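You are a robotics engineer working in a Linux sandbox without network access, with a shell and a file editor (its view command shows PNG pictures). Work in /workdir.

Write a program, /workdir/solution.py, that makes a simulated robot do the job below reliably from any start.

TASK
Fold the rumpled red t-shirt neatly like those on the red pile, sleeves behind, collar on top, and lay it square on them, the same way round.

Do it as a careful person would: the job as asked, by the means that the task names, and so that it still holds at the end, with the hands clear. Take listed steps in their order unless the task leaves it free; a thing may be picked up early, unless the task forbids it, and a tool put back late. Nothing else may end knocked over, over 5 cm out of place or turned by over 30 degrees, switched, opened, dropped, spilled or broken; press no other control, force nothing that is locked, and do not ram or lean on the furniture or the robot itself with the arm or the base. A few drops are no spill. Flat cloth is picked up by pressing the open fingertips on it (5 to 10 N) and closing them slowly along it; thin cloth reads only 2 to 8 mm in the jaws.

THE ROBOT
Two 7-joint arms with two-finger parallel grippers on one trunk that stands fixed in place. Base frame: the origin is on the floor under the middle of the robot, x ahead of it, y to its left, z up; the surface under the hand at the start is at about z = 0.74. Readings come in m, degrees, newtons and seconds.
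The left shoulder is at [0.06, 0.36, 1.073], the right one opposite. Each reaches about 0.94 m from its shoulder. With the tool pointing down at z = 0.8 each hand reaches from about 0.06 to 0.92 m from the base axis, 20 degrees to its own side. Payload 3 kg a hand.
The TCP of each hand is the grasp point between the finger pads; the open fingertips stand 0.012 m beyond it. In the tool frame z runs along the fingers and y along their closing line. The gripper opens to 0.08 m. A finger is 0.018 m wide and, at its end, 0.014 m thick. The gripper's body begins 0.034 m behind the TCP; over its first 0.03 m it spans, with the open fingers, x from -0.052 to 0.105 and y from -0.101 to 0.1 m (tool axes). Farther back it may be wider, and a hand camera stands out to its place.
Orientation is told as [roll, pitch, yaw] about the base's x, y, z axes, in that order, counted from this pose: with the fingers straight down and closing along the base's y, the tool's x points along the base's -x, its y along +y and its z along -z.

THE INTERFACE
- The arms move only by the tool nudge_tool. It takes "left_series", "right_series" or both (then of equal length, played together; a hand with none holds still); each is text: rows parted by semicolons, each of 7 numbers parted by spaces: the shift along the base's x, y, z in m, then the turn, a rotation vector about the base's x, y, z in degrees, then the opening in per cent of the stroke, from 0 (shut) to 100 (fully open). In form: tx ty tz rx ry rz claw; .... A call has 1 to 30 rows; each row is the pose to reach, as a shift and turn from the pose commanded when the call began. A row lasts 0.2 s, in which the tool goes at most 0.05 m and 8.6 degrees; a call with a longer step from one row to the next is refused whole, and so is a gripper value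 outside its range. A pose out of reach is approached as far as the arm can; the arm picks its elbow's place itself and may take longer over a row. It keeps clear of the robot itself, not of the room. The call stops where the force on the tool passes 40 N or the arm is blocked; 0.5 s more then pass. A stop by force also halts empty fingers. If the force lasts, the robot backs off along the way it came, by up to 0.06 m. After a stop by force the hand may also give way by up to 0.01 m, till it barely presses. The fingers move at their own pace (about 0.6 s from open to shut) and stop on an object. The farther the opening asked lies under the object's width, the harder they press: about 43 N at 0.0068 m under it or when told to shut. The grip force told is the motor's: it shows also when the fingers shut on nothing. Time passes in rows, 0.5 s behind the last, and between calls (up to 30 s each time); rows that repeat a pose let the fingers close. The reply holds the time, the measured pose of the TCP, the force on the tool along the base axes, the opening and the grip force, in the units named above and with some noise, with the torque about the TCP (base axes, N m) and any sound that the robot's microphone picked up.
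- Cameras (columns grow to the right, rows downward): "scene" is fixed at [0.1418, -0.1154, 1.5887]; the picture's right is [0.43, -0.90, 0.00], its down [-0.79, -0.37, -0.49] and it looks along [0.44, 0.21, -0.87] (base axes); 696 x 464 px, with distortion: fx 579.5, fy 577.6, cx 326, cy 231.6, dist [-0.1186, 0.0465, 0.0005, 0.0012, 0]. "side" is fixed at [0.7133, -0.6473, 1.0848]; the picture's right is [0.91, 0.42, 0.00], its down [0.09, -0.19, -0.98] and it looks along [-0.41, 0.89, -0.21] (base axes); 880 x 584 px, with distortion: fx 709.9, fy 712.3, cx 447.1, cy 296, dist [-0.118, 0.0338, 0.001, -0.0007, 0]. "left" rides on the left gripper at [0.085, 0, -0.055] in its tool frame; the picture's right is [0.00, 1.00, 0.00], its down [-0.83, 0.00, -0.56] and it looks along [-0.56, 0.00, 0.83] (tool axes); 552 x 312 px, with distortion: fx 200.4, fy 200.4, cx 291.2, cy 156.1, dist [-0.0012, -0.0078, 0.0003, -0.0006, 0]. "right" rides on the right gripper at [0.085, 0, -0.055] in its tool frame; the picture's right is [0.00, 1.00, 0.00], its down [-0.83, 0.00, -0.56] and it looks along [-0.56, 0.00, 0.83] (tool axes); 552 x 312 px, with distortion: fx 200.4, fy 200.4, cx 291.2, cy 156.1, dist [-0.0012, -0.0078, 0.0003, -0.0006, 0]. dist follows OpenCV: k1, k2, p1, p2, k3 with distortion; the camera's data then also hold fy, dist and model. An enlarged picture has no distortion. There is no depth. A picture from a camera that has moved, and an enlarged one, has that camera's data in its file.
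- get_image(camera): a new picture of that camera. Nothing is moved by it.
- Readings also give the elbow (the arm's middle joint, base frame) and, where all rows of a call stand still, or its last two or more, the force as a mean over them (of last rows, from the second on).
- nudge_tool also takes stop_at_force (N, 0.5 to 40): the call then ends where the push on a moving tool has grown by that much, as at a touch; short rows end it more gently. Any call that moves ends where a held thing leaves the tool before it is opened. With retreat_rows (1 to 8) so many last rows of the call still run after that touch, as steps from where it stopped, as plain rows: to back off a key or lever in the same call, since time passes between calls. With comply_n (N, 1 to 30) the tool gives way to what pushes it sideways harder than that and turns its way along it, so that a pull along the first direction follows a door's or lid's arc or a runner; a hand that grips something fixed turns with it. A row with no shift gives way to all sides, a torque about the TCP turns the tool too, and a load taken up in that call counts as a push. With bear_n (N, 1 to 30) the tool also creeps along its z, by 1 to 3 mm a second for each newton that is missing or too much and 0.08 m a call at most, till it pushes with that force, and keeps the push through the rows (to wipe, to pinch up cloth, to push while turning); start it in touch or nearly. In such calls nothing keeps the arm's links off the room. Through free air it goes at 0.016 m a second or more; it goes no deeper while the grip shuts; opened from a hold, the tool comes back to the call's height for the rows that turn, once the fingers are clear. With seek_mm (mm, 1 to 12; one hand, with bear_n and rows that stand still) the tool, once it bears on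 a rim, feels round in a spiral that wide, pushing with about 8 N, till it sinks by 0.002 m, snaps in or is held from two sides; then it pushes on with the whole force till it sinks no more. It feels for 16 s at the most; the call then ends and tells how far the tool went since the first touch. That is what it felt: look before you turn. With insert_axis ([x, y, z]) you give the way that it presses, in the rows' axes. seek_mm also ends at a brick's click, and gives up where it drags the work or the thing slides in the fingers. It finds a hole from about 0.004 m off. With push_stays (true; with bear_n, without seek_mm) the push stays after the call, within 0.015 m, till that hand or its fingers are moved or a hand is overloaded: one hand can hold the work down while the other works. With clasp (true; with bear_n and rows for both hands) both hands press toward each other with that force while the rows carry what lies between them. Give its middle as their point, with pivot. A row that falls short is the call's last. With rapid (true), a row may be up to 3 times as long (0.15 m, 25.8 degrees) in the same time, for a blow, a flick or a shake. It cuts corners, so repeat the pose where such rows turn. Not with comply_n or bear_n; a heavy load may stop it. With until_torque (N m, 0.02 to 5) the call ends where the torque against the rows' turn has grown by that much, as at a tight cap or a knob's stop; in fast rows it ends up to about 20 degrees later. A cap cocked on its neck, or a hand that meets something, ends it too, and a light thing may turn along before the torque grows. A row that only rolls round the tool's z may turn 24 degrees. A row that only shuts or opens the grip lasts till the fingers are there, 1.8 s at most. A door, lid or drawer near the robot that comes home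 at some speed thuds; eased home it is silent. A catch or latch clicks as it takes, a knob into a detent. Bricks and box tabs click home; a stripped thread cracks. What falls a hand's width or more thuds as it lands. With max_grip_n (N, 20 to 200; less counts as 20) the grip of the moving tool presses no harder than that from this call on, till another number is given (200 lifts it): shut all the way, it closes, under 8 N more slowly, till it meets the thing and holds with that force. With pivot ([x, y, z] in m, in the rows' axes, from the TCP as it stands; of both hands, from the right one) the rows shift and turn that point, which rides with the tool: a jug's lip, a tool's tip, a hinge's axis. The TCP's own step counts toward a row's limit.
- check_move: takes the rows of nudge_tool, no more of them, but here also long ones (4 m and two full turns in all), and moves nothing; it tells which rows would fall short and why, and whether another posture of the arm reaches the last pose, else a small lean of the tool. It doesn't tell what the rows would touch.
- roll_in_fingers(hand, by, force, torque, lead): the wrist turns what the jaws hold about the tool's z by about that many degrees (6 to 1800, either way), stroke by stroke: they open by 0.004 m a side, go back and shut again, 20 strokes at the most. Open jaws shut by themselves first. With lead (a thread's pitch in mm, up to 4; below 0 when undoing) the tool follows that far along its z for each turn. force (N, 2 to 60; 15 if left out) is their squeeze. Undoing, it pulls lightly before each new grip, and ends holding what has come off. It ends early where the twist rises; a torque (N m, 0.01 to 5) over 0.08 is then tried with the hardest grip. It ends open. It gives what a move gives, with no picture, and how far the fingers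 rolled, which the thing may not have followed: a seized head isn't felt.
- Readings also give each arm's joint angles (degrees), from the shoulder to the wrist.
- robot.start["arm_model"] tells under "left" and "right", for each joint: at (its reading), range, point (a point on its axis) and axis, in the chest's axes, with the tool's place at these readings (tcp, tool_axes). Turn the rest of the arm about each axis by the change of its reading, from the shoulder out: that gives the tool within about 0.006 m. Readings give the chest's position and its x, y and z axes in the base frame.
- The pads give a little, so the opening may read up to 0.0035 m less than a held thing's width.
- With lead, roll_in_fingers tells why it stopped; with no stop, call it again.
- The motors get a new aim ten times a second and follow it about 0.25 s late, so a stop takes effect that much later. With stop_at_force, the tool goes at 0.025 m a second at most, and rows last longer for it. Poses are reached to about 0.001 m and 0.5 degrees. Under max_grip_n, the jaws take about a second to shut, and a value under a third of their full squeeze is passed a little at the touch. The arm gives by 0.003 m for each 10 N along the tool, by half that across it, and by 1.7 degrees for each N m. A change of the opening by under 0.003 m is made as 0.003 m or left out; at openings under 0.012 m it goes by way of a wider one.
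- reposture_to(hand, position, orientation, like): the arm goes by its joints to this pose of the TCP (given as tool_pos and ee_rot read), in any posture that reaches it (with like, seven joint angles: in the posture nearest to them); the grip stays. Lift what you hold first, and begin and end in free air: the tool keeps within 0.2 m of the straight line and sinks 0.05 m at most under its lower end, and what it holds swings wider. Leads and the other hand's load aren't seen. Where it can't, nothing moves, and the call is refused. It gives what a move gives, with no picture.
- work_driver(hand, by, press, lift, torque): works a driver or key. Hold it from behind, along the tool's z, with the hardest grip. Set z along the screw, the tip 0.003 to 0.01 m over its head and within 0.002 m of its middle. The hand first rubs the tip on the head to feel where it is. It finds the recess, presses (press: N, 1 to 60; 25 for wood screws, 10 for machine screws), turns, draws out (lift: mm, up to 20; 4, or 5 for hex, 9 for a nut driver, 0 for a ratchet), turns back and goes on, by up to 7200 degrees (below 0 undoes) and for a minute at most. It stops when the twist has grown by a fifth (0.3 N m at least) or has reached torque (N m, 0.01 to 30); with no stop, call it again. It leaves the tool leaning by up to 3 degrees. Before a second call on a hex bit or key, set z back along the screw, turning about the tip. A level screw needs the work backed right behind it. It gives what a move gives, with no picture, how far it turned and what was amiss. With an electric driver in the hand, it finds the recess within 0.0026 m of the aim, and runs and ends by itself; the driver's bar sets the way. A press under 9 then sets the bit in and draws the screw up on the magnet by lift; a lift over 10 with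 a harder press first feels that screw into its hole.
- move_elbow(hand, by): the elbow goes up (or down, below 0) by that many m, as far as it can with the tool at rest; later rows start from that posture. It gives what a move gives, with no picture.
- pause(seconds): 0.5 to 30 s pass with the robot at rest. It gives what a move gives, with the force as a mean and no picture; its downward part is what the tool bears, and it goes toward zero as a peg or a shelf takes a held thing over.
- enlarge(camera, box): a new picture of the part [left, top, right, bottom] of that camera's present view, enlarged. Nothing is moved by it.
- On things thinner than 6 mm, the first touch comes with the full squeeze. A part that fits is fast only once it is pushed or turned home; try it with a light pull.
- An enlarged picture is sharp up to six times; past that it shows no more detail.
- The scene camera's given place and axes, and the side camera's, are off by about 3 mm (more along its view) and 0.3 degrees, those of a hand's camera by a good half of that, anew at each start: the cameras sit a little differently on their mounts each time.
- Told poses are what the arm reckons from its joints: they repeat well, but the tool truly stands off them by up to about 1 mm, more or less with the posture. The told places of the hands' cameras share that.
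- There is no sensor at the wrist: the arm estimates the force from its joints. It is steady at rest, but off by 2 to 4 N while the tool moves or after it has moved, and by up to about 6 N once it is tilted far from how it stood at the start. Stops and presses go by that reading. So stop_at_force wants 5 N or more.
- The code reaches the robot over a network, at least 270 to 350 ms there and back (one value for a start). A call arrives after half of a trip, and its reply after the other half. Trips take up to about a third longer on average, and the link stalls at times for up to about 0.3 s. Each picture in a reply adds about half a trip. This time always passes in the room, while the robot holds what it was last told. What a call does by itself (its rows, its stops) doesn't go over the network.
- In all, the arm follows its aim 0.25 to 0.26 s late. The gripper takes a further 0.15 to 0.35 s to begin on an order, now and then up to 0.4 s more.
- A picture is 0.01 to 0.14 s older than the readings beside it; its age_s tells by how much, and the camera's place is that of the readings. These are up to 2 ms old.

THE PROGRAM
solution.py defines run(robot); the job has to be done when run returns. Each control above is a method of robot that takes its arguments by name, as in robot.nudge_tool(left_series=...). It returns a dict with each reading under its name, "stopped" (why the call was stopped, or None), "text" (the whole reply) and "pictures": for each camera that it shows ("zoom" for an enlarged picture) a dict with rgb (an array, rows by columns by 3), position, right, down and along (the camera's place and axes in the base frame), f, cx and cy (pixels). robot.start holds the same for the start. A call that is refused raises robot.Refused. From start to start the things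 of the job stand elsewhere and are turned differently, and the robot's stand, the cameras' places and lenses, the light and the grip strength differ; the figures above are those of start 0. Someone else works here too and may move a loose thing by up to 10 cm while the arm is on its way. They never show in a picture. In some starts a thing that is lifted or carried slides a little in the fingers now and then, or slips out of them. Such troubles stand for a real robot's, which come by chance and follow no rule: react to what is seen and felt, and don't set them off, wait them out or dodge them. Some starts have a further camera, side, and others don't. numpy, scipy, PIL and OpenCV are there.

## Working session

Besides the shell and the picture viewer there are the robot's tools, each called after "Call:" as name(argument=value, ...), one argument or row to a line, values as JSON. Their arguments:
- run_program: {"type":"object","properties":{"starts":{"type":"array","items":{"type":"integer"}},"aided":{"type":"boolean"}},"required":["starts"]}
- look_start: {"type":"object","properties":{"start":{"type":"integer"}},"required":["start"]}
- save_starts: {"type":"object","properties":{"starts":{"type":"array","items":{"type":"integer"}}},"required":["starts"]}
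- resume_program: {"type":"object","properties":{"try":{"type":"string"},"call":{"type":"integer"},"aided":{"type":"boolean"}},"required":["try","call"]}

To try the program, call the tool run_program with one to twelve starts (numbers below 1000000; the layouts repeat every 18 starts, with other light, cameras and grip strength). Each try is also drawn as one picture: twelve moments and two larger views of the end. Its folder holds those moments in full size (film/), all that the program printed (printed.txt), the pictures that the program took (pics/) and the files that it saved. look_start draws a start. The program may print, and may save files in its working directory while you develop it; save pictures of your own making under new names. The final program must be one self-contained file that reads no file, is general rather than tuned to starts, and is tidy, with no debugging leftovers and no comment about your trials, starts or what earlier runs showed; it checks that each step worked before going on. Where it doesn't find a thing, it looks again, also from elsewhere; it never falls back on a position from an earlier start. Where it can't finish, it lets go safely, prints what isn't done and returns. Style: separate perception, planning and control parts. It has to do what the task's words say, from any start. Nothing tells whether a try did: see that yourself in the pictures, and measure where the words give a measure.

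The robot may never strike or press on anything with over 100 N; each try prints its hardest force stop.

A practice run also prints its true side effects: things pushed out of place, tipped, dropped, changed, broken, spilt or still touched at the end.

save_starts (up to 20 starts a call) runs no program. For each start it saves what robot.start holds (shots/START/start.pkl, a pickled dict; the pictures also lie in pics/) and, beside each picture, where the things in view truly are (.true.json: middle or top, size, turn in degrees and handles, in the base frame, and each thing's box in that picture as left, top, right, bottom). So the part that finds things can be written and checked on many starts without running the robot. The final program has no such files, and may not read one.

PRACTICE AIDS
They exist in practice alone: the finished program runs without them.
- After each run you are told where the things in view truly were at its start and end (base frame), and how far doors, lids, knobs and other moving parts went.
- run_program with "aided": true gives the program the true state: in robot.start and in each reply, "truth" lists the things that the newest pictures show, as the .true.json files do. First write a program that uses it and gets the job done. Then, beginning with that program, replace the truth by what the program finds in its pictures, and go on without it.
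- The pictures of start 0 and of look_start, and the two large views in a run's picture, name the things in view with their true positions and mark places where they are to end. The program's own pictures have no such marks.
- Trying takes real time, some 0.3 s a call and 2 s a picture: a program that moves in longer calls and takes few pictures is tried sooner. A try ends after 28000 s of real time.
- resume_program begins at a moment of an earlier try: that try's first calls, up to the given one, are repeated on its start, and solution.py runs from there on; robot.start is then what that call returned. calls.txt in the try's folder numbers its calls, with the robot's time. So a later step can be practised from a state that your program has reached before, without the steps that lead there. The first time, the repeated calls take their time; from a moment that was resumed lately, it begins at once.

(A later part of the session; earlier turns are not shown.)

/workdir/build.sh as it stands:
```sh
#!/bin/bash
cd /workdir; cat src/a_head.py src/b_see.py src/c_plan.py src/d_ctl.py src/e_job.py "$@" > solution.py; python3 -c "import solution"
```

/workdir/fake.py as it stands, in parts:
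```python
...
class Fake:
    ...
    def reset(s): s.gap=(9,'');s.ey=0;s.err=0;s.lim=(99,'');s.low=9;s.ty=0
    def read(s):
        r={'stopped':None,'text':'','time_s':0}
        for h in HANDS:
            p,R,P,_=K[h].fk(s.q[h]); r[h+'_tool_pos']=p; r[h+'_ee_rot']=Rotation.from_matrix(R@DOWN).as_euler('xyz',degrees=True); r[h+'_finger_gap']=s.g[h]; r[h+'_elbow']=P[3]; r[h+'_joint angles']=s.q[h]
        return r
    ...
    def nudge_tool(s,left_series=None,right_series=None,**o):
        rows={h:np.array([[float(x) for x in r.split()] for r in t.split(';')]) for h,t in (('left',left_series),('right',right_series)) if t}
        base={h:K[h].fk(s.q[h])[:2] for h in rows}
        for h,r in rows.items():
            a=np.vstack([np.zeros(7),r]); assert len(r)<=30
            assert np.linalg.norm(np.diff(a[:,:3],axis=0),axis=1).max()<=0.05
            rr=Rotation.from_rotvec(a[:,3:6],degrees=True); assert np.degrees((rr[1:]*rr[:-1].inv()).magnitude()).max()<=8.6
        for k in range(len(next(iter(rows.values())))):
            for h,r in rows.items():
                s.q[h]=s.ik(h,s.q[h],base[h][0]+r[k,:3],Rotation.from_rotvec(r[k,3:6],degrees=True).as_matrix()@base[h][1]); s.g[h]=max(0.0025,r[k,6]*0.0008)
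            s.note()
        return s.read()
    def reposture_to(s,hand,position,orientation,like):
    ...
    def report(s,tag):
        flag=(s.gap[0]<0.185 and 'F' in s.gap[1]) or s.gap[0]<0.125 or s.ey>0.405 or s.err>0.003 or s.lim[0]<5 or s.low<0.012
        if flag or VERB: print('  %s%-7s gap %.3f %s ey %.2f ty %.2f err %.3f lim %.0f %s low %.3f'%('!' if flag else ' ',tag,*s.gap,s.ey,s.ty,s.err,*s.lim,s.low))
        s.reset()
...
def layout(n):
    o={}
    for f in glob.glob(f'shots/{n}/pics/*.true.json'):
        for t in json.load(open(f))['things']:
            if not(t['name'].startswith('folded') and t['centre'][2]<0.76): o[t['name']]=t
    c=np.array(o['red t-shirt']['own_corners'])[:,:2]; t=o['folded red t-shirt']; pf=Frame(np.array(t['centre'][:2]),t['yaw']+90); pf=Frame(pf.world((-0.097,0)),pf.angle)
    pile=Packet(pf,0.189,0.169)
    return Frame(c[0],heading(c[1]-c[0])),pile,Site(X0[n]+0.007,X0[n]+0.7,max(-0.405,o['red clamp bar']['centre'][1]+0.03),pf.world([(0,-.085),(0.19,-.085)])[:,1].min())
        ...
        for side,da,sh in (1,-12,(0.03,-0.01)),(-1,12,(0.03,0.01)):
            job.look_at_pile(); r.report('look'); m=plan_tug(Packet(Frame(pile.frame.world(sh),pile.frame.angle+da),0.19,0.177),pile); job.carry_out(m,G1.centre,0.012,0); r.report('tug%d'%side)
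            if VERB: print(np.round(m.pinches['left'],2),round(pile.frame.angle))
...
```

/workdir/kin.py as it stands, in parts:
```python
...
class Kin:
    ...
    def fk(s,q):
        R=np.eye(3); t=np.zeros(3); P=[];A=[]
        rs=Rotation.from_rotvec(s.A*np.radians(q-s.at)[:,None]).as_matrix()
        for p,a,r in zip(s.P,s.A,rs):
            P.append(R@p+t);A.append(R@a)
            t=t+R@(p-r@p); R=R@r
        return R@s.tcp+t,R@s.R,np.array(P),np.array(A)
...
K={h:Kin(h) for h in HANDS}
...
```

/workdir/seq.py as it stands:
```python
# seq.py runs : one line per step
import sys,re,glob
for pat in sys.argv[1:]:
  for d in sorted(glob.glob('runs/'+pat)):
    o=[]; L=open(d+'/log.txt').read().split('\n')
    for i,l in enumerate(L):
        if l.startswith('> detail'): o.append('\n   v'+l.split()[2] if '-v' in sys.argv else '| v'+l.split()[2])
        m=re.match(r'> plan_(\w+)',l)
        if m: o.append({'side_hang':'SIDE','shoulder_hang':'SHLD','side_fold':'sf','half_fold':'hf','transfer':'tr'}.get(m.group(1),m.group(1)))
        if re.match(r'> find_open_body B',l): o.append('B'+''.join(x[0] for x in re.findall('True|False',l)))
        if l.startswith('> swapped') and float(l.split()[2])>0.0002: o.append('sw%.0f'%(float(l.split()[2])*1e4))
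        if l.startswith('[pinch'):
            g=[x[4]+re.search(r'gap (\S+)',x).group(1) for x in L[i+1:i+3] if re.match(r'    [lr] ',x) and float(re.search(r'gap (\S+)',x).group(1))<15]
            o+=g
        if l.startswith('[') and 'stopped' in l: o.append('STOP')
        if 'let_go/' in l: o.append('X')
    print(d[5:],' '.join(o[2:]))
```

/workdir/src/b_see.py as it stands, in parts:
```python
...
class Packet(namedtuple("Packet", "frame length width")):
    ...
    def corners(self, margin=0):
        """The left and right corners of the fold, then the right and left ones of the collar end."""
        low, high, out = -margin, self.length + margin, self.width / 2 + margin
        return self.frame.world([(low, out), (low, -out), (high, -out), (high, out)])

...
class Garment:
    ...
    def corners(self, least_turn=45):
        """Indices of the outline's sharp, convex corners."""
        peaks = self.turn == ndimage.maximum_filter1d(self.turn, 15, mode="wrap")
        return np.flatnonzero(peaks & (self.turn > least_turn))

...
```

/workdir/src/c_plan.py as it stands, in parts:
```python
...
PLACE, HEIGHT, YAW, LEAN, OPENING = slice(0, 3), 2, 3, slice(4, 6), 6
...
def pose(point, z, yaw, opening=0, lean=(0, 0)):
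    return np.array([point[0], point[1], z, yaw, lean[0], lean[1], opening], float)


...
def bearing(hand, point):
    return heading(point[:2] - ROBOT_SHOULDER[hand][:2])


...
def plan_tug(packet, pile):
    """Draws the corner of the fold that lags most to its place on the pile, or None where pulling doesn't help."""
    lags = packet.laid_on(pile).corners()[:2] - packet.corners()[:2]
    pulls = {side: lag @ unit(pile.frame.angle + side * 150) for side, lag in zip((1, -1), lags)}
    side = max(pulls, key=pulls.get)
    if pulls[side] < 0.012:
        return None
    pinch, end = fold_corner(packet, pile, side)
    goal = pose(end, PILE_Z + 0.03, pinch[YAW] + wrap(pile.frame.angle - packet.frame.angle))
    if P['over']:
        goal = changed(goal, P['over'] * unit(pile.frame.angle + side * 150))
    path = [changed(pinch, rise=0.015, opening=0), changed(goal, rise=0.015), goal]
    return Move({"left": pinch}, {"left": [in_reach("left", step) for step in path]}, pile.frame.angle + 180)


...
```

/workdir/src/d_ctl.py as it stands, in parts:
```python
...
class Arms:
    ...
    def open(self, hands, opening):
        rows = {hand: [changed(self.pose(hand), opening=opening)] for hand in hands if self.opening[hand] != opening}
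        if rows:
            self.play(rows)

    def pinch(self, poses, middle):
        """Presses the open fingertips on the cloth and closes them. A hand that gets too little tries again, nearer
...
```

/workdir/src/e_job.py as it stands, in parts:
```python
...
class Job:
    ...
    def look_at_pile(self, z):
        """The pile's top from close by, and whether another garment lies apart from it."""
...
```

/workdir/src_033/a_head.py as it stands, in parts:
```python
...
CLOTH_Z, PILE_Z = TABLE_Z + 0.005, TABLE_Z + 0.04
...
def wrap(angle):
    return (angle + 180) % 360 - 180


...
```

```bash
cd /workdir && python3 fake.py -v 16 15 3 | grep -A1 -E "tug|lay1" | cut -c1-140; sed -n 1,40p kin.py | cut -c1-220; python3 - <<'EOF'
import sys; sys.argv=['x']
exec(open('/workdir/fake.py').read().split("VERB=")[0])
for n in range(18):
    F,pile,site=layout(n); print(n,pile.frame.origin.round(3),round(pile.frame.angle), np.round(pile.corners(),2).tolist())
print(K['left'].rng)
EOF
```

```text
16 [ 0.31  1.   -0.4   0.11] lay1 [ 0.36 -0.13] 20 lay2 [0.415 0.   ] 135
   pass2   gap 0.225 FW ey 0.37 ty 0.43 err 0.000 lim 11 r4 low 0.024
--
  !tug1    gap 0.426 WH ey 0.35 ty 0.34 err 0.000 lim -41 l7 low 0.082
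[ 0.41  0.26  0.81 89.   10.74 -0.19 42.  ] 11
--
   tug-1   gap 0.425 WH ey 0.35 ty 0.28 err 0.000 lim 18 l4 low 0.082
[  0.43   0.15   0.81 -67.     9.89   4.2   42.  ] 11
--
15 [ 0.26  0.96 -0.4   0.21] lay1 [ 0.35  -0.035] 20 lay2 [0.395 0.055] 135
   pass2   gap 0.242 FW ey 0.37 ty 0.43 err 0.000 lim 16 r4 low 0.024
--
  !tug1    gap 0.512 WH ey 0.38 ty 0.53 err 0.000 lim 4 l4 low 0.077
[  0.37   0.37   0.81  24.    -0.2  -11.85  42.  ] -9
--
  !tug-1   gap 0.490 WH ey 0.38 ty 0.39 err 0.000 lim 4 l4 low 0.077
[  0.36   0.25   0.81 -42.     3.47  11.33  42.  ] -9
--
3 [ 0.26  0.96 -0.4   0.3 ] lay1 [ 0.35  -0.025] 20 lay2 [0.395 0.15 ] 135
   pass2   gap 0.258 WH ey 0.37 ty 0.43 err 0.000 lim 27 r4 low 0.024
--
   tug1    gap 0.596 WH ey 0.39 ty 0.63 err 0.000 lim 6 l4 low 0.079
[  0.37   0.45   0.81  32.     3.57 -10.44  42.  ] -1
--
  !tug-1   gap 0.595 WH ey 0.36 ty 0.47 err 0.000 lim 3 l4 low 0.075
[  0.37   0.33   0.81 -34.    -0.21  13.1   42.  ] -1
import numpy as np,pickle,re,glob
from scipy.spatial.transform import Rotation
exec(open('/workdir/src/a_head.py').read()); exec(open('/workdir/src/b_see.py').read()); exec(open('/workdir/src/c_plan.py').read())
ST=pickle.load(open('/workdir/shots/0/start.pkl','rb'))
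DOWN=np.diag([-1.,1,-1])
class Kin:
    def __init__(s,hand):
        m=ST['arm_model'][hand]; s.at=np.array(m['at']); s.rng=np.array(m['range']); s.P=np.array(m['point'])+ST['chest position']; s.A=np.array(m['axis'])
        s.tcp=np.array(m['tcp'])+ST['chest position']; s.R=np.array(m['tool_axes']).T
    def fk(s,q):
        R=np.eye(3); t=np.zeros(3); P=[];A=[]
        rs=Rotation.from_rotvec(s.A*np.radians(q-s.at)[:,None]).as_matrix()
        for p,a,r in zip(s.P,s.A,rs):
            P.append(R@p+t);A.append(R@a)
            t=t+R@(p-r@p); R=R@r
        return R@s.tcp+t,R@s.R,np.array(P),np.array(A)
    def jac(s,q):
        p,R,P,A=s.fk(q); return p,R,np.vstack([np.cross(A,p-P).T,A.T])
    def step(s,q,target,W=np.ones(7),lam=1e-4,n=3,wr=1.0):
        Rt=rotation(target).as_matrix()@DOWN
        for _ in range(n):
            p,R,J=s.jac(q); e=np.r_[target[:3]-p,Rotation.from_matrix(Rt@R.T).as_rotvec()*wr]; J=J*np.r_[1,1,1,wr,wr,wr][:,None]
            q=q+np.degrees(W*(J.T@np.linalg.solve((J*W)@J.T+lam*np.eye(6),e)))
        return q
K={h:Kin(h) for h in HANDS}
def parse(d):
    out={'left':[],'right':[]}; tag=None
    for l in open(d+'/log.txt'):
        if l.startswith('['): tag=l.split()[0]; stop='stopped' in l
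        elif re.match(r'    [lr] ',l):
            a=l[6:].split('|'); h='left' if l[4]=='l' else 'right'
            out[h].append((tag,stop,np.r_[[float(x) for x in a[0].split()],[float(x) for x in a[1].split()],0],np.array([float(x) for x in a[5].split()[1:]])))
    return out
def chain(h,q,n=7):
    p,R,P,A=K[h].fk(q); top=P[6]-0.107*R[:,2]
    pts=[P[1],P[3],P[4],top,p-0.06*R[:,2]]
    return np.vstack([np.linspace(a,b,k) for a,b,k in zip(pts,pts[1:],(8,12,4,7))]),P
def gap(ql,qr):
    a,_=chain('left',ql); b,_=chain('right',qr); D=np.linalg.norm(a[:,None]-b[None],axis=2); i,j=np.unravel_index(D.argmin(),D.shape)
    nm=lambda i:'UUUUUUUUFFFFFFFFFFFFWWWWHHHHHHH'[i]
0 [0.509 0.266] 2 [[0.51, 0.35], [0.51, 0.18], [0.7, 0.19], [0.69, 0.36]]
1 [0.493 0.353] 18 [[0.47, 0.43], [0.52, 0.27], [0.7, 0.33], [0.65, 0.49]]
2 [0.519 0.322] -24 [[0.55, 0.4], [0.49, 0.25], [0.66, 0.17], [0.73, 0.32]]
3 [0.319 0.389] -1 [[0.32, 0.47], [0.32, 0.3], [0.51, 0.3], [0.51, 0.47]]
4 [0.43  0.398] -37 [[0.48, 0.47], [0.38, 0.33], [0.53, 0.22], [0.63, 0.35]]
5 [0.399 0.39 ] -22 [[0.43, 0.47], [0.37, 0.31], [0.54, 0.24], [0.61, 0.4]]
6 [0.471 0.302] 31 [[0.43, 0.37], [0.51, 0.23], [0.68, 0.33], [0.59, 0.47]]
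7 [0.684 0.368] 16 [[0.66, 0.45], [0.71, 0.29], [0.89, 0.34], [0.84, 0.5]]
8 [0.372 0.266] 11 [[0.36, 0.35], [0.39, 0.18], [0.57, 0.22], [0.54, 0.39]]
9 [0.569 0.382] 30 [[0.53, 0.45], [0.61, 0.31], [0.77, 0.4], [0.69, 0.55]]
10 [0.401 0.402] -6 [[0.41, 0.49], [0.39, 0.32], [0.58, 0.3], [0.6, 0.47]]
11 [0.394 0.381] -11 [[0.41, 0.46], [0.38, 0.3], [0.56, 0.26], [0.6, 0.43]]
12 [0.361 0.433] -5 [[0.37, 0.52], [0.35, 0.35], [0.54, 0.33], [0.56, 0.5]]
13 [0.481 0.341] 27 [[0.44, 0.42], [0.52, 0.27], [0.69, 0.35], [0.61, 0.5]]
14 [0.362 0.326] 7 [[0.35, 0.41], [0.37, 0.24], [0.56, 0.27], [0.54, 0.43]]
15 [0.314 0.319] -9 [[0.33, 0.4], [0.3, 0.24], [0.49, 0.21], [0.51, 0.37]]
16 [0.367 0.195] 11 [[0.35, 0.28], [0.38, 0.11], [0.57, 0.15], [0.54, 0.31]]
17 [0.428 0.335] -20 [[0.46, 0.41], [0.4, 0.26], [0.58, 0.19], [0.63, 0.35]]
[[-164.  164.]
 [ -99.   99.]
 [-164.  164.]
 [   6.  174.]
 [-164.  164.]
 [ -33.  179.]
 [-209.  119.]]
```

```bash
cd /workdir && sed -e 's/^        return s.read()$/        return s.read()/' fake.py > /tmp/f2.py && python3 - <<'EOF'
s=open('/workdir/fake.py').read()
s=s.replace("    def read(s):\n","    def read(s):\n        if globals().get('DBG'): print(np.round(s.q['left']),np.round(K['left'].fk(s.q['left'])[0],3))\n")
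s=s.replace("            job.look_at_pile(); r.report('look'); m=plan_tug","            DBG=True; job.look_at_pile(); r.report('look'); m=plan_tug")
open('/tmp/f2.py','w').write(s)
EOF
python3 /tmp/f2.py 16
```

```text
16 [ 0.31  1.   -0.4   0.11] lay1 [ 0.36 -0.13] 20 lay2 [0.415 0.   ] 135
   room 0.174 8
[ 27. -14.   5. 126. -12.  76. -55.] [0.465 0.157 1.115]
[ 27. -14.   5. 126. -12.  76. -55.] [0.465 0.157 1.115]
[ 13.  -5.   1. 159.  -9.  16. 112.] [0.465 0.248 0.897]
[ 13.  -5.   1. 159.  -9.  16. 112.] [0.465 0.248 0.897]
[ 24.  10. -21. 161. -67.  -3. 160.] [0.406 0.265 0.807]
[ 24.  10. -21. 161. -67.  -3. 160.] [0.406 0.265 0.807]
[-15.   3.  29. 167.  -5.  16. 120.] [0.366 0.275 0.81 ]
[-16.   0.  33. 145.  -0.  45. 118.] [0.462 0.238 0.9  ]
  !tug1    gap 0.426 WH ey 0.35 ty 0.34 err 0.000 lim -41 l7 low 0.082
[ 27. -14.   5. 126. -12.  76. -55.] [0.465 0.157 1.115]
[ 27. -14.   5. 126. -12.  76. -55.] [0.465 0.157 1.115]
  !look    gap 0.426 WH ey 0.35 ty 0.31 err 0.000 lim 1 l7 low 0.170
[ 28.  -3.   2. 155. -22.  24. -17.] [0.429 0.146 0.897]
[ 28.  -3.   2. 155. -22.  24. -17.] [0.429 0.146 0.897]
[ 29.  14.  -3. 151. -43.  11.   1.] [0.429 0.146 0.807]
[ 29.  14.  -3. 151. -43.  11.   1.] [0.429 0.146 0.807]
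[ 17.  12.  15. 153. -12.  16. -35.] [0.396 0.121 0.81 ]
[ 16.  -4.  22. 152.   3.  31. -44.] [0.394 0.106 0.9  ]
```

```bash
cd /workdir && python3 - <<'EOF'
s=open('src/c_plan.py').read()
s=s.replace("""    goal = pose(end, PILE_Z + 0.03, pinch[YAW] + wrap(pile.frame.angle - packet.frame.angle))
""","""    goal = pose(end, PILE_Z + 0.03, min(pinch[YAW] + wrap(pile.frame.angle - packet.frame.angle), bearing("left", end) + 100))
""")
open('src/c_plan.py','w').write(s)
EOF
./build.sh dev/dbg.py; python3 -c "
print([(n,n%18) for n in range(306,324)])"
```

```text
[(306, 0), (307, 1), (308, 2), (309, 3), (310, 4), (311, 5), (312, 6), (313, 7), (314, 8), (315, 9), (316, 10), (317, 11), (318, 12), (319, 13), (320, 14), (321, 15), (322, 16), (323, 17)]
```

Call:
run_program(
  starts=[306,308,309,310,313,314,315,316,318,321,322,323],
)

```text
start 306: the program ran to its end; ended at 266 s after 138 calls; force stops 0; side effects: none; picture: runs/034_start306/film.png
truly, at the start (base frame, m): red t-shirt middle [0.508, -0.002, 0.756], its own corners (two of the hem, then the upper outer ends) [[0.432, -0.047, 0.742], [0.603, -0.126, 0.752], [0.59, -0.022, 0.749], [0.538, 0.106, 0.741]], the middle of its top edge [0.59, -0.051, 0.747], 36% lying open; folded red t-shirt middle [0.606, 0.269, 0.77], turned -88.0 degrees; folded red t-shirt middle [0.612, 0.274, 0.75], turned -90.0 degrees; red clamp bar middle [0.522, -0.497, 0.758], turned 0.0 degrees
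truly, at the end (base frame, m): red t-shirt middle [0.619, 0.27, 0.792], its own corners (two of the hem, then the upper outer ends) [[0.71, 0.292, 0.785], [0.714, 0.243, 0.787], [0.609, 0.292, 0.8], [0.63, 0.251, 0.785]], the middle of its top edge [0.711, 0.276, 0.789], 28% lying open; folded red t-shirt middle [0.605, 0.27, 0.77], turned -87.0 degrees
The shirt lies folded on the pile.

start 308: the program ran to its end; ended at 244 s after 132 calls; force stops 0; side effects: none; picture: runs/034_start308/film.png
truly, at the start (base frame, m): red t-shirt middle [0.566, -0.026, 0.756], its own corners (two of the hem, then the upper outer ends) [[0.521, -0.102, 0.742], [0.709, -0.089, 0.752], [0.648, -0.003, 0.749], [0.54, 0.083, 0.741]], the middle of its top edge [0.662, -0.03, 0.747], 36% lying open; red clamp bar middle [0.522, -0.497, 0.758], turned 0.0 degrees; folded red t-shirt middle [0.608, 0.283, 0.77], turned -114.0 degrees; folded red t-shirt middle [0.611, 0.285, 0.75], turned -116.0 degrees; bar rest middle [0.522, -0.525, 0.746], turned -90.0 degrees; cork strip middle [0.522, -0.553, 0.755], turned 0.0 degrees
truly, at the end (base frame, m): red t-shirt middle [0.593, 0.286, 0.792], its own corners (two of the hem, then the upper outer ends) [[0.672, 0.275, 0.794], [0.657, 0.218, 0.79], [0.615, 0.304, 0.798], [0.6, 0.266, 0.785]], the middle of its top edge [0.674, 0.24, 0.789], 29% lying open; folded red t-shirt middle [0.608, 0.283, 0.77], turned -114.0 degrees
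The shirt lies folded on the pile.

start 309: the program ran to its end; ended at 232 s after 119 calls; force stops 0; side effects: none; picture: runs/034_start309/film.png
truly, at the start (base frame, m): red t-shirt middle [0.498, -0.024, 0.756], its own corners (two of the hem, then the upper outer ends) [[0.416, -0.06, 0.742], [0.577, -0.159, 0.752], [0.577, -0.053, 0.749], [0.54, 0.08, 0.741]], the middle of its top edge [0.573, -0.083, 0.747], 36% lying open; folded red t-shirt middle [0.416, 0.387, 0.77], turned -91.0 degrees; folded red t-shirt middle [0.422, 0.392, 0.75], turned -93.0 degrees; red clamp bar middle [0.472, -0.447, 0.758], turned 0.0 degrees; bar rest middle [0.472, -0.475, 0.746], turned -90.0 degrees; cork strip middle [0.472, -0.503, 0.755], turned 0.0 degrees
truly, at the end (base frame, m): red t-shirt middle [0.411, 0.384, 0.793], its own corners (two of the hem, then the upper outer ends) [[0.499, 0.439, 0.791], [0.499, 0.366, 0.791], [0.408, 0.398, 0.791], [0.444, 0.388, 0.788]], the middle of its top edge [0.501, 0.379, 0.79], 29% lying open; folded red t-shirt middle [0.416, 0.388, 0.77], turned -91.0 degrees; folded red t-shirt middle [0.422, 0.392, 0.75], turned -93.0 degrees; red clamp bar middle [0.472, -0.447, 0.758], turned 0.0 degrees; bar rest middle [0.472, -0.475, 0.746], turned -90.0 degrees; cork strip middle [0.472, -0.503, 0.755], turned 0.0 degrees
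The shirt lies folded on the pile.

start 310: the program ran to its end; ended at 247 s after 128 calls; force stops 0; side effects: none; picture: runs/034_start310/film.png
truly, at the start (base frame, m): red t-shirt middle [0.504, 0.09, 0.756], its own corners (two of the hem, then the upper outer ends) [[0.42, 0.062, 0.742], [0.571, -0.052, 0.752], [0.581, 0.053, 0.749], [0.556, 0.189, 0.741]], the middle of its top edge [0.574, 0.025, 0.747], 36% lying open; folded red t-shirt middle [0.507, 0.34, 0.77], turned -127.0 degrees; folded red t-shirt middle [0.507, 0.344, 0.75], turned -130.0 degrees; red clamp bar middle [0.472, -0.397, 0.758], turned 0.0 degrees; bar rest middle [0.472, -0.425, 0.746], turned -90.0 degrees; cork strip middle [0.472, -0.453, 0.755], turned 0.0 degrees
truly, at the end (base frame, m): red t-shirt middle [0.499, 0.343, 0.793], its own corners (two of the hem, then the upper outer ends) [[0.586, 0.306, 0.788], [0.545, 0.272, 0.79], [0.522, 0.354, 0.806], [0.498, 0.338, 0.786]], the middle of its top edge [0.571, 0.284, 0.788], 28% lying open; folded red t-shirt middle [0.506, 0.341, 0.77], turned -127.0 degrees; red clamp bar middle [0.472, -0.397, 0.758], turned 0.0 degrees; folded red t-shirt middle [0.507, 0.345, 0.75], turned -130.0 degrees; cork strip middle [0.472, -0.453, 0.755], turned 0.0 degrees; bar rest middle [0.472, -0.425, 0.746], turned -90.0 degrees
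The shirt lies folded on the pile.

start 313: the program ran to its end; ended at 300 s after 150 calls; force stops 0; side effects: none; picture: runs/034_start313/film.png
truly, at the start (base frame, m): red t-shirt middle [0.682, 0.0, 0.756], its own corners (two of the hem, then the upper outer ends) [[0.611, -0.053, 0.742], [0.79, -0.113, 0.752], [0.766, -0.011, 0.749], [0.7, 0.111, 0.741]], the middle of its top edge [0.769, -0.04, 0.747], 36% lying open; red clamp bar middle [0.672, -0.447, 0.758], turned 0.0 degrees; bar rest middle [0.672, -0.475, 0.746], turned -90.0 degrees; cork strip middle [0.672, -0.503, 0.755], turned 0.0 degrees; folded red t-shirt middle [0.777, 0.394, 0.77], turned -74.0 degrees; folded red t-shirt middle [0.781, 0.405, 0.75], turned -77.0 degrees
truly, at the end (base frame, m): red t-shirt middle [0.769, 0.388, 0.793], its own corners (two of the hem, then the upper outer ends) [[0.842, 0.438, 0.789], [0.865, 0.391, 0.79], [0.799, 0.378, 0.788], [0.733, 0.41, 0.786]], the middle of its top edge [0.851, 0.42, 0.793], 29% lying open
Letting go to look again: the right arm finds no way: it found no way there; nothing moved.
The shirt lies folded on the pile.

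start 314: the program ran to its end; ended at 284 s after 139 calls; force stops 0; side effects: none; picture: runs/034_start314/film.png
truly, at the start (base frame, m): red t-shirt middle [0.543, 0.038, 0.756], its own corners (two of the hem, then the upper outer ends) [[0.457, 0.015, 0.742], [0.601, -0.107, 0.752], [0.617, -0.003, 0.749], [0.601, 0.134, 0.741]], the middle of its top edge [0.608, -0.031, 0.747], 37% lying open; folded red t-shirt middle [0.467, 0.285, 0.77], turned -79.0 degrees; folded red t-shirt middle [0.472, 0.295, 0.75], turned -82.0 degrees; red clamp bar middle [0.472, -0.447, 0.758], turned 0.0 degrees; bar rest middle [0.472, -0.475, 0.746], turned -90.0 degrees; cork strip middle [0.472, -0.503, 0.755], turned 0.0 degrees
truly, at the end (base frame, m): red t-shirt middle [0.468, 0.286, 0.792], its own corners (two of the hem, then the upper outer ends) [[0.55, 0.331, 0.789], [0.547, 0.289, 0.79], [0.47, 0.321, 0.792], [0.495, 0.254, 0.79]], the middle of its top edge [0.565, 0.311, 0.788], 27% lying open; folded red t-shirt middle [0.467, 0.285, 0.77], turned -79.0 degrees; folded red t-shirt middle [0.472, 0.295, 0.75], turned -82.0 degrees; red clamp bar middle [0.472, -0.447, 0.758], turned 0.0 degrees; bar rest middle [0.472, -0.475, 0.746], turned -90.0 degrees
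The shirt lies folded on the pile.

start 315: the program ran to its end; ended at 295 s after 149 calls; force stops 0; side effects: none; picture: runs/034_start315/film.png
truly, at the start (base frame, m): red t-shirt middle [0.552, 0.112, 0.756], its own corners (two of the hem, then the upper outer ends) [[0.492, 0.046, 0.742], [0.679, 0.02, 0.752], [0.637, 0.117, 0.749], [0.549, 0.224, 0.741]], the middle of its top edge [0.645, 0.088, 0.747], 36% lying open; folded red t-shirt middle [0.653, 0.429, 0.77], turned -60.0 degrees; red clamp bar middle [0.572, -0.347, 0.758], turned 0.0 degrees; folded red t-shirt middle [0.654, 0.436, 0.75], turned -63.0 degrees; bar rest middle [0.572, -0.375, 0.746], turned -90.0 degrees; cork strip middle [0.572, -0.403, 0.755], turned 0.0 degrees
truly, at the end (base frame, m): red t-shirt middle [0.643, 0.425, 0.792], its own corners (two of the hem, then the upper outer ends) [[0.718, 0.487, 0.788], [0.736, 0.459, 0.792], [0.656, 0.437, 0.79], [0.658, 0.4, 0.785]], the middle of its top edge [0.712, 0.473, 0.788], 30% lying open; red clamp bar middle [0.572, -0.347, 0.758], turned 0.0 degrees; cork strip middle [0.572, -0.403, 0.755], turned 0.0 degrees; bar rest middle [0.572, -0.375, 0.746], turned -90.0 degrees
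The shirt lies folded on the pile.

start 316: the program ran to its end; ended at 243 s after 122 calls; force stops 0; side effects: none; picture: runs/034_start316/film.png
truly, at the start (base frame, m): red t-shirt middle [0.568, -0.011, 0.756], its own corners (two of the hem, then the upper outer ends) [[0.495, -0.062, 0.742], [0.673, -0.126, 0.752], [0.651, -0.023, 0.749], [0.588, 0.1, 0.741]], the middle of its top edge [0.653, -0.052, 0.747], 37% lying open; folded red t-shirt middle [0.497, 0.392, 0.77], turned -96.0 degrees; folded red t-shirt middle [0.502, 0.396, 0.75], turned -98.0 degrees; red clamp bar middle [0.572, -0.447, 0.758], turned 0.0 degrees; bar rest middle [0.572, -0.475, 0.746], turned -90.0 degrees; cork strip middle [0.572, -0.503, 0.755], turned 0.0 degrees
truly, at the end (base frame, m): red t-shirt middle [0.51, 0.393, 0.793], its own corners (two of the hem, then the upper outer ends) [[0.603, 0.399, 0.788], [0.598, 0.354, 0.79], [0.529, 0.427, 0.796], [0.521, 0.379, 0.785]], the middle of its top edge [0.596, 0.385, 0.789], 27% lying open; folded red t-shirt middle [0.497, 0.392, 0.77], turned -96.0 degrees; folded red t-shirt middle [0.502, 0.396, 0.75], turned -98.0 degrees; red clamp bar middle [0.572, -0.447, 0.758], turned 0.0 degrees
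The shirt lies folded on the pile.

start 318: the program ran to its end; ended at 292 s after 153 calls; force stops 0; side effects: none; picture: runs/034_start318/film.png
truly, at the start (base frame, m): red t-shirt middle [0.516, 0.021, 0.756], its own corners (two of the hem, then the upper outer ends) [[0.434, -0.014, 0.742], [0.595, -0.114, 0.752], [0.595, -0.009, 0.749], [0.558, 0.124, 0.741]], the middle of its top edge [0.591, -0.038, 0.747], 36% lying open; folded red t-shirt middle [0.458, 0.425, 0.77], turned -95.0 degrees; folded red t-shirt middle [0.463, 0.429, 0.75], turned -97.0 degrees; red clamp bar middle [0.472, -0.397, 0.758], turned 0.0 degrees; bar rest middle [0.472, -0.425, 0.746], turned -90.0 degrees; cork strip middle [0.472, -0.453, 0.755], turned 0.0 degrees
truly, at the end (base frame, m): red t-shirt middle [0.452, 0.425, 0.792], its own corners (two of the hem, then the upper outer ends) [[0.538, 0.436, 0.794], [0.539, 0.387, 0.791], [0.471, 0.461, 0.794], [0.455, 0.405, 0.787]], the middle of its top edge [0.545, 0.416, 0.793], 27% lying open; folded red t-shirt middle [0.458, 0.425, 0.77], turned -95.0 degrees; red clamp bar middle [0.472, -0.397, 0.758], turned 0.0 degrees; folded red t-shirt middle [0.463, 0.429, 0.75], turned -97.0 degrees; cork strip middle [0.472, -0.453, 0.755], turned 0.0 degrees; bar rest middle [0.472, -0.425, 0.746], turned -90.0 degrees
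The shirt lies folded on the pile.

start 321: the program ran to its end; ended at 274 s after 149 calls; force stops 0; side effects: none; picture: runs/034_start321/film.png
truly, at the start (base frame, m): red t-shirt middle [0.509, -0.037, 0.756], its own corners (two of the hem, then the upper outer ends) [[0.456, -0.108, 0.742], [0.644, -0.114, 0.752], [0.592, -0.023, 0.749], [0.494, 0.074, 0.741]], the middle of its top edge [0.603, -0.05, 0.747], 36% lying open; folded red t-shirt middle [0.41, 0.304, 0.77], turned -99.0 degrees; folded red t-shirt middle [0.415, 0.308, 0.75], turned -102.0 degrees; red clamp bar middle [0.472, -0.497, 0.758], turned 0.0 degrees; bar rest middle [0.472, -0.525, 0.746], turned -90.0 degrees; cork strip middle [0.472, -0.553, 0.755], turned 0.0 degrees
truly, at the end (base frame, m): red t-shirt middle [0.389, 0.31, 0.793], its own corners (two of the hem, then the upper outer ends) [[0.52, 0.324, 0.795], [0.509, 0.253, 0.789], [0.393, 0.342, 0.812], [0.34, 0.3, 0.799]], the middle of its top edge [0.443, 0.302, 0.786], 31% lying open; folded red t-shirt middle [0.41, 0.304, 0.77], turned -99.0 degrees; folded red t-shirt middle [0.415, 0.308, 0.75], turned -102.0 degrees; red clamp bar middle [0.472, -0.497, 0.758], turned 0.0 degrees
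Letting go to look again: a move was stopped: stopped in row 10 (left hand): the held thing left the tool; the commanded pose is now the measured one.
The shirt lies folded on the pile.

start 322: the program ran to its end; ended at 271 s after 138 calls; force stops 0; side effects: none; picture: runs/034_start322/film.png
truly, at the start (base frame, m): red t-shirt middle [0.576, 0.01, 0.756], its own corners (two of the hem, then the upper outer ends) [[0.51, -0.049, 0.742], [0.693, -0.093, 0.752], [0.66, 0.007, 0.749], [0.584, 0.122, 0.741]], the middle of its top edge [0.666, -0.022, 0.747], 36% lying open; folded red t-shirt middle [0.462, 0.214, 0.77], turned -79.0 degrees; folded red t-shirt middle [0.466, 0.223, 0.75], turned -82.0 degrees; red clamp bar middle [0.522, -0.497, 0.758], turned 0.0 degrees; bar rest middle [0.522, -0.525, 0.746], turned -90.0 degrees; cork strip middle [0.522, -0.553, 0.755], turned 0.0 degrees
truly, at the end (base frame, m): red t-shirt middle [0.45, 0.212, 0.793], its own corners (two of the hem, then the upper outer ends) [[0.537, 0.25, 0.788], [0.541, 0.199, 0.789], [0.452, 0.23, 0.791], [0.471, 0.184, 0.789]], the middle of its top edge [0.545, 0.227, 0.791], 28% lying open; folded red t-shirt middle [0.462, 0.214, 0.77], turned -79.0 degrees; folded red t-shirt middle [0.466, 0.223, 0.75], turned -82.0 degrees
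The shirt lies folded on the pile.

start 323: the program ran to its end; ended at 294 s after 151 calls; force stops 0; side effects: none; picture: runs/034_start323/film.png
truly, at the start (base frame, m): red t-shirt middle [0.584, 0.048, 0.756], its own corners (two of the hem, then the upper outer ends) [[0.504, 0.008, 0.741], [0.669, -0.083, 0.752], [0.664, 0.022, 0.749], [0.621, 0.153, 0.741]], the middle of its top edge [0.662, -0.007, 0.747], 36% lying open; folded red t-shirt middle [0.519, 0.302, 0.77], turned -110.0 degrees; folded red t-shirt middle [0.522, 0.305, 0.75], turned -113.0 degrees; red clamp bar middle [0.572, -0.447, 0.758], turned 0.0 degrees; bar rest middle [0.572, -0.475, 0.746], turned -90.0 degrees
truly, at the end (base frame, m): red t-shirt middle [0.506, 0.301, 0.792], its own corners (two of the hem, then the upper outer ends) [[0.595, 0.291, 0.788], [0.571, 0.24, 0.79], [0.522, 0.325, 0.79], [0.528, 0.267, 0.786]], the middle of its top edge [0.594, 0.258, 0.789], 29% lying open; folded red t-shirt middle [0.519, 0.302, 0.77], turned -110.0 degrees; folded red t-shirt middle [0.522, 0.305, 0.75], turned -113.0 degrees; red clamp bar middle [0.572, -0.447, 0.758], turned 0.0 degrees
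The shirt lies folded on the pile.
```

```bash
cd /workdir; python3 seq.py '034_*'; python3 pl.py '034_*'
```

```text
034_start306 SIDE l2.1 r2.7 | v3 SHLD l2.4 r2.2 | v4 BTF SHLD l2.2 r2.0 | v5 BTT sf l2.9 r2.2 | v6 sf l2.0 r2.5 | v7 hf l2.5 r2.0 | v8 | v9 tr l2.0 | v10
034_start308 SIDE l1.9 r2.5 | v3 SHLD l2.1 r2.2 | v4 BTT sf l2.2 r2.4 | v5 sf l2.4 r2.4 | v6 hf l2.5 r1.6 | v7 | v8 tr l5.0 | v9 tug l5.4 | v10
034_start309 SIDE l2.4 r2.7 | v3 SHLD l2.4 r3.1 | v4 BTT sf l2.6 r3.3 | v5 sf l2.4 r2.1 | v6 hf l2.4 r1.6 | v7 | v8 tr l5.1 | v9
034_start310 SIDE l2.1 r2.7 | v3 SHLD l2.2 r2.2 | v4 BTT sf l3.2 r2.4 | v5 sf l2.7 r2.2 | v6 hf l2.2 r0.0 r2.0 | v7 | v8 tr l5.0 | v9
034_start313 SIDE l2.3 r2.8 | v3 SHLD l2.3 r3.0 | v4 BTF sf l3.0 r2.5 | v5 sf l2.3 r3.0 | v6 hf l2.3 r5.1 | v7 | v8 tr l4.8 | v9 | v10 tug l3.0 | v11
034_start314 SIDE l2.0 r2.7 | v3 SHLD l2.3 r2.3 | v4 BTF SHLD l2.3 r2.3 | v5 BTT sf l2.3 r2.7 | v6 sf l2.7 r2.3 | v7 hf l0.0 r3.5 l2.0 | v8 | v9 tr l5.9 | v10
034_start315 SIDE l1.9 r2.7 | v3 SHLD l2.3 r2.3 | v4 BTF SHLD l2.3 r2.7 | v5 BTT sf l2.3 r2.3 | v6 sf l2.3 r2.3 | v7 hf l2.3 r1.9 | v8 | v9 tr l4.2 | v10 tug l1.9 | v11 tug
034_start316 SIDE l1.9 r2.2 | v3 SHLD l2.2 r2.2 | v4 BTT sf l1.9 r2.6 | v5 sf l2.6 r2.6 | v6 hf l0.0 r1.9 l2.2 | v7 | v8 tr l1.9 | v9
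034_start318 SIDE l2.8 r2.4 | v3 SHLD l2.4 r3.2 | v4 BTF SHLD l2.6 r3.4 | v5 BTF SHLD l2.2 r3.2 | v6 BTT sf l2.2 r2.6 | v7 sf l2.9 r2.5 | v8 hf l3.1 r1.7 | v9 | v10 tr l5.6 | v11
034_start321 SIDE l2.6 r2.6 | v3 SHLD l2.6 r3.3 | v4 BTF SHLD l2.3 r2.3 | v5 BTT sf l2.3 r2.3 | v6 sf l2.3 r3.0 | v7 hf l1.7 r0.0 r3.0 STOP X X | v8 | v9 tr l5.0 | v10
034_start322 SIDE l2.4 r2.0 | v3 SHLD l2.4 r2.4 | v4 BTF SHLD l2.4 r2.4 | v5 BTT sf l2.0 r2.0 | v6 sf l2.0 r2.0 | v7 hf l2.4 r2.0 | v8 | v9 tr l4.8 | v10 tug
034_start323 SIDE l2.6 r2.2 | v3 SHLD l2.2 r2.2 | v4 BTF SHLD l2.2 r2.6 | v5 BTT sf l3.0 r2.2 | v6 sf l2.2 r2.2 | v7 hf l2.6 r2.6 | v8 | v9 tr l3.7 | v10 tug l5.9 | v11
034_start306 hd   0 turn  44 pk 182x175 ring0  48   4 ring1  60   5 | L   2  12 R   3   2 fold  -1 top  20
034_start308 hd -24 turn  21 pk 189x178 ring0  54  -0 ring1  43  -5 | L   0   3 R   8  11 fold  10 top  -3
034_start309 hd   0 turn  50 pk 192x184 ring0  53 -10 ring1  55 -13 | L   3  17 R  14   8 fold   6 top   6
034_start310 hd -38 turn  10 pk 193x177 ring0  53  -2 ring1  50   0 | L   4   4 R   7   5 fold  -0 top   3
034_start313 hd  16 turn  52 pk 193x178 ring0  52  -1 ring1  46  -5 | L   1  13 R   9  14 fold   8 top  -0
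034_start314 hd  10 turn  55 pk 187x180 ring0  51   1 ring1  58  -1 | L   1   5 R   7   0 fold  -2 top  15
034_start315 hd  30 turn  78 pk 185x182 ring0  52  14 ring1  37   9 | L   5  11 R   9   8 fold   6 top   5
034_start316 hd  -6 turn  35 pk 189x169 ring0  52   5 ring1  63   9 | L   2   6 R  -3   2 fold  -1 top  17
034_start318 hd  -5 turn  45 pk 190x174 ring0  59   4 ring1  58   3 | L  -0  -1 R   2   1 fold   1 top   6
034_start321 hd -10 turn  19 pk 208x171 ring0  23  -1 ring1  25   7 | L   3   4 R   0   4 fold   8 top  12
034_start322 hd  10 turn  54 pk 182x182 ring0  58   9 ring1  46  10 | L   4   2 R   4   9 fold   8 top  -2
034_start323 hd -21 turn  28 pk 180x181 ring0  56   0 ring1  47  -3 | L   2   2 R  10  11 fold   7 top  -0
```

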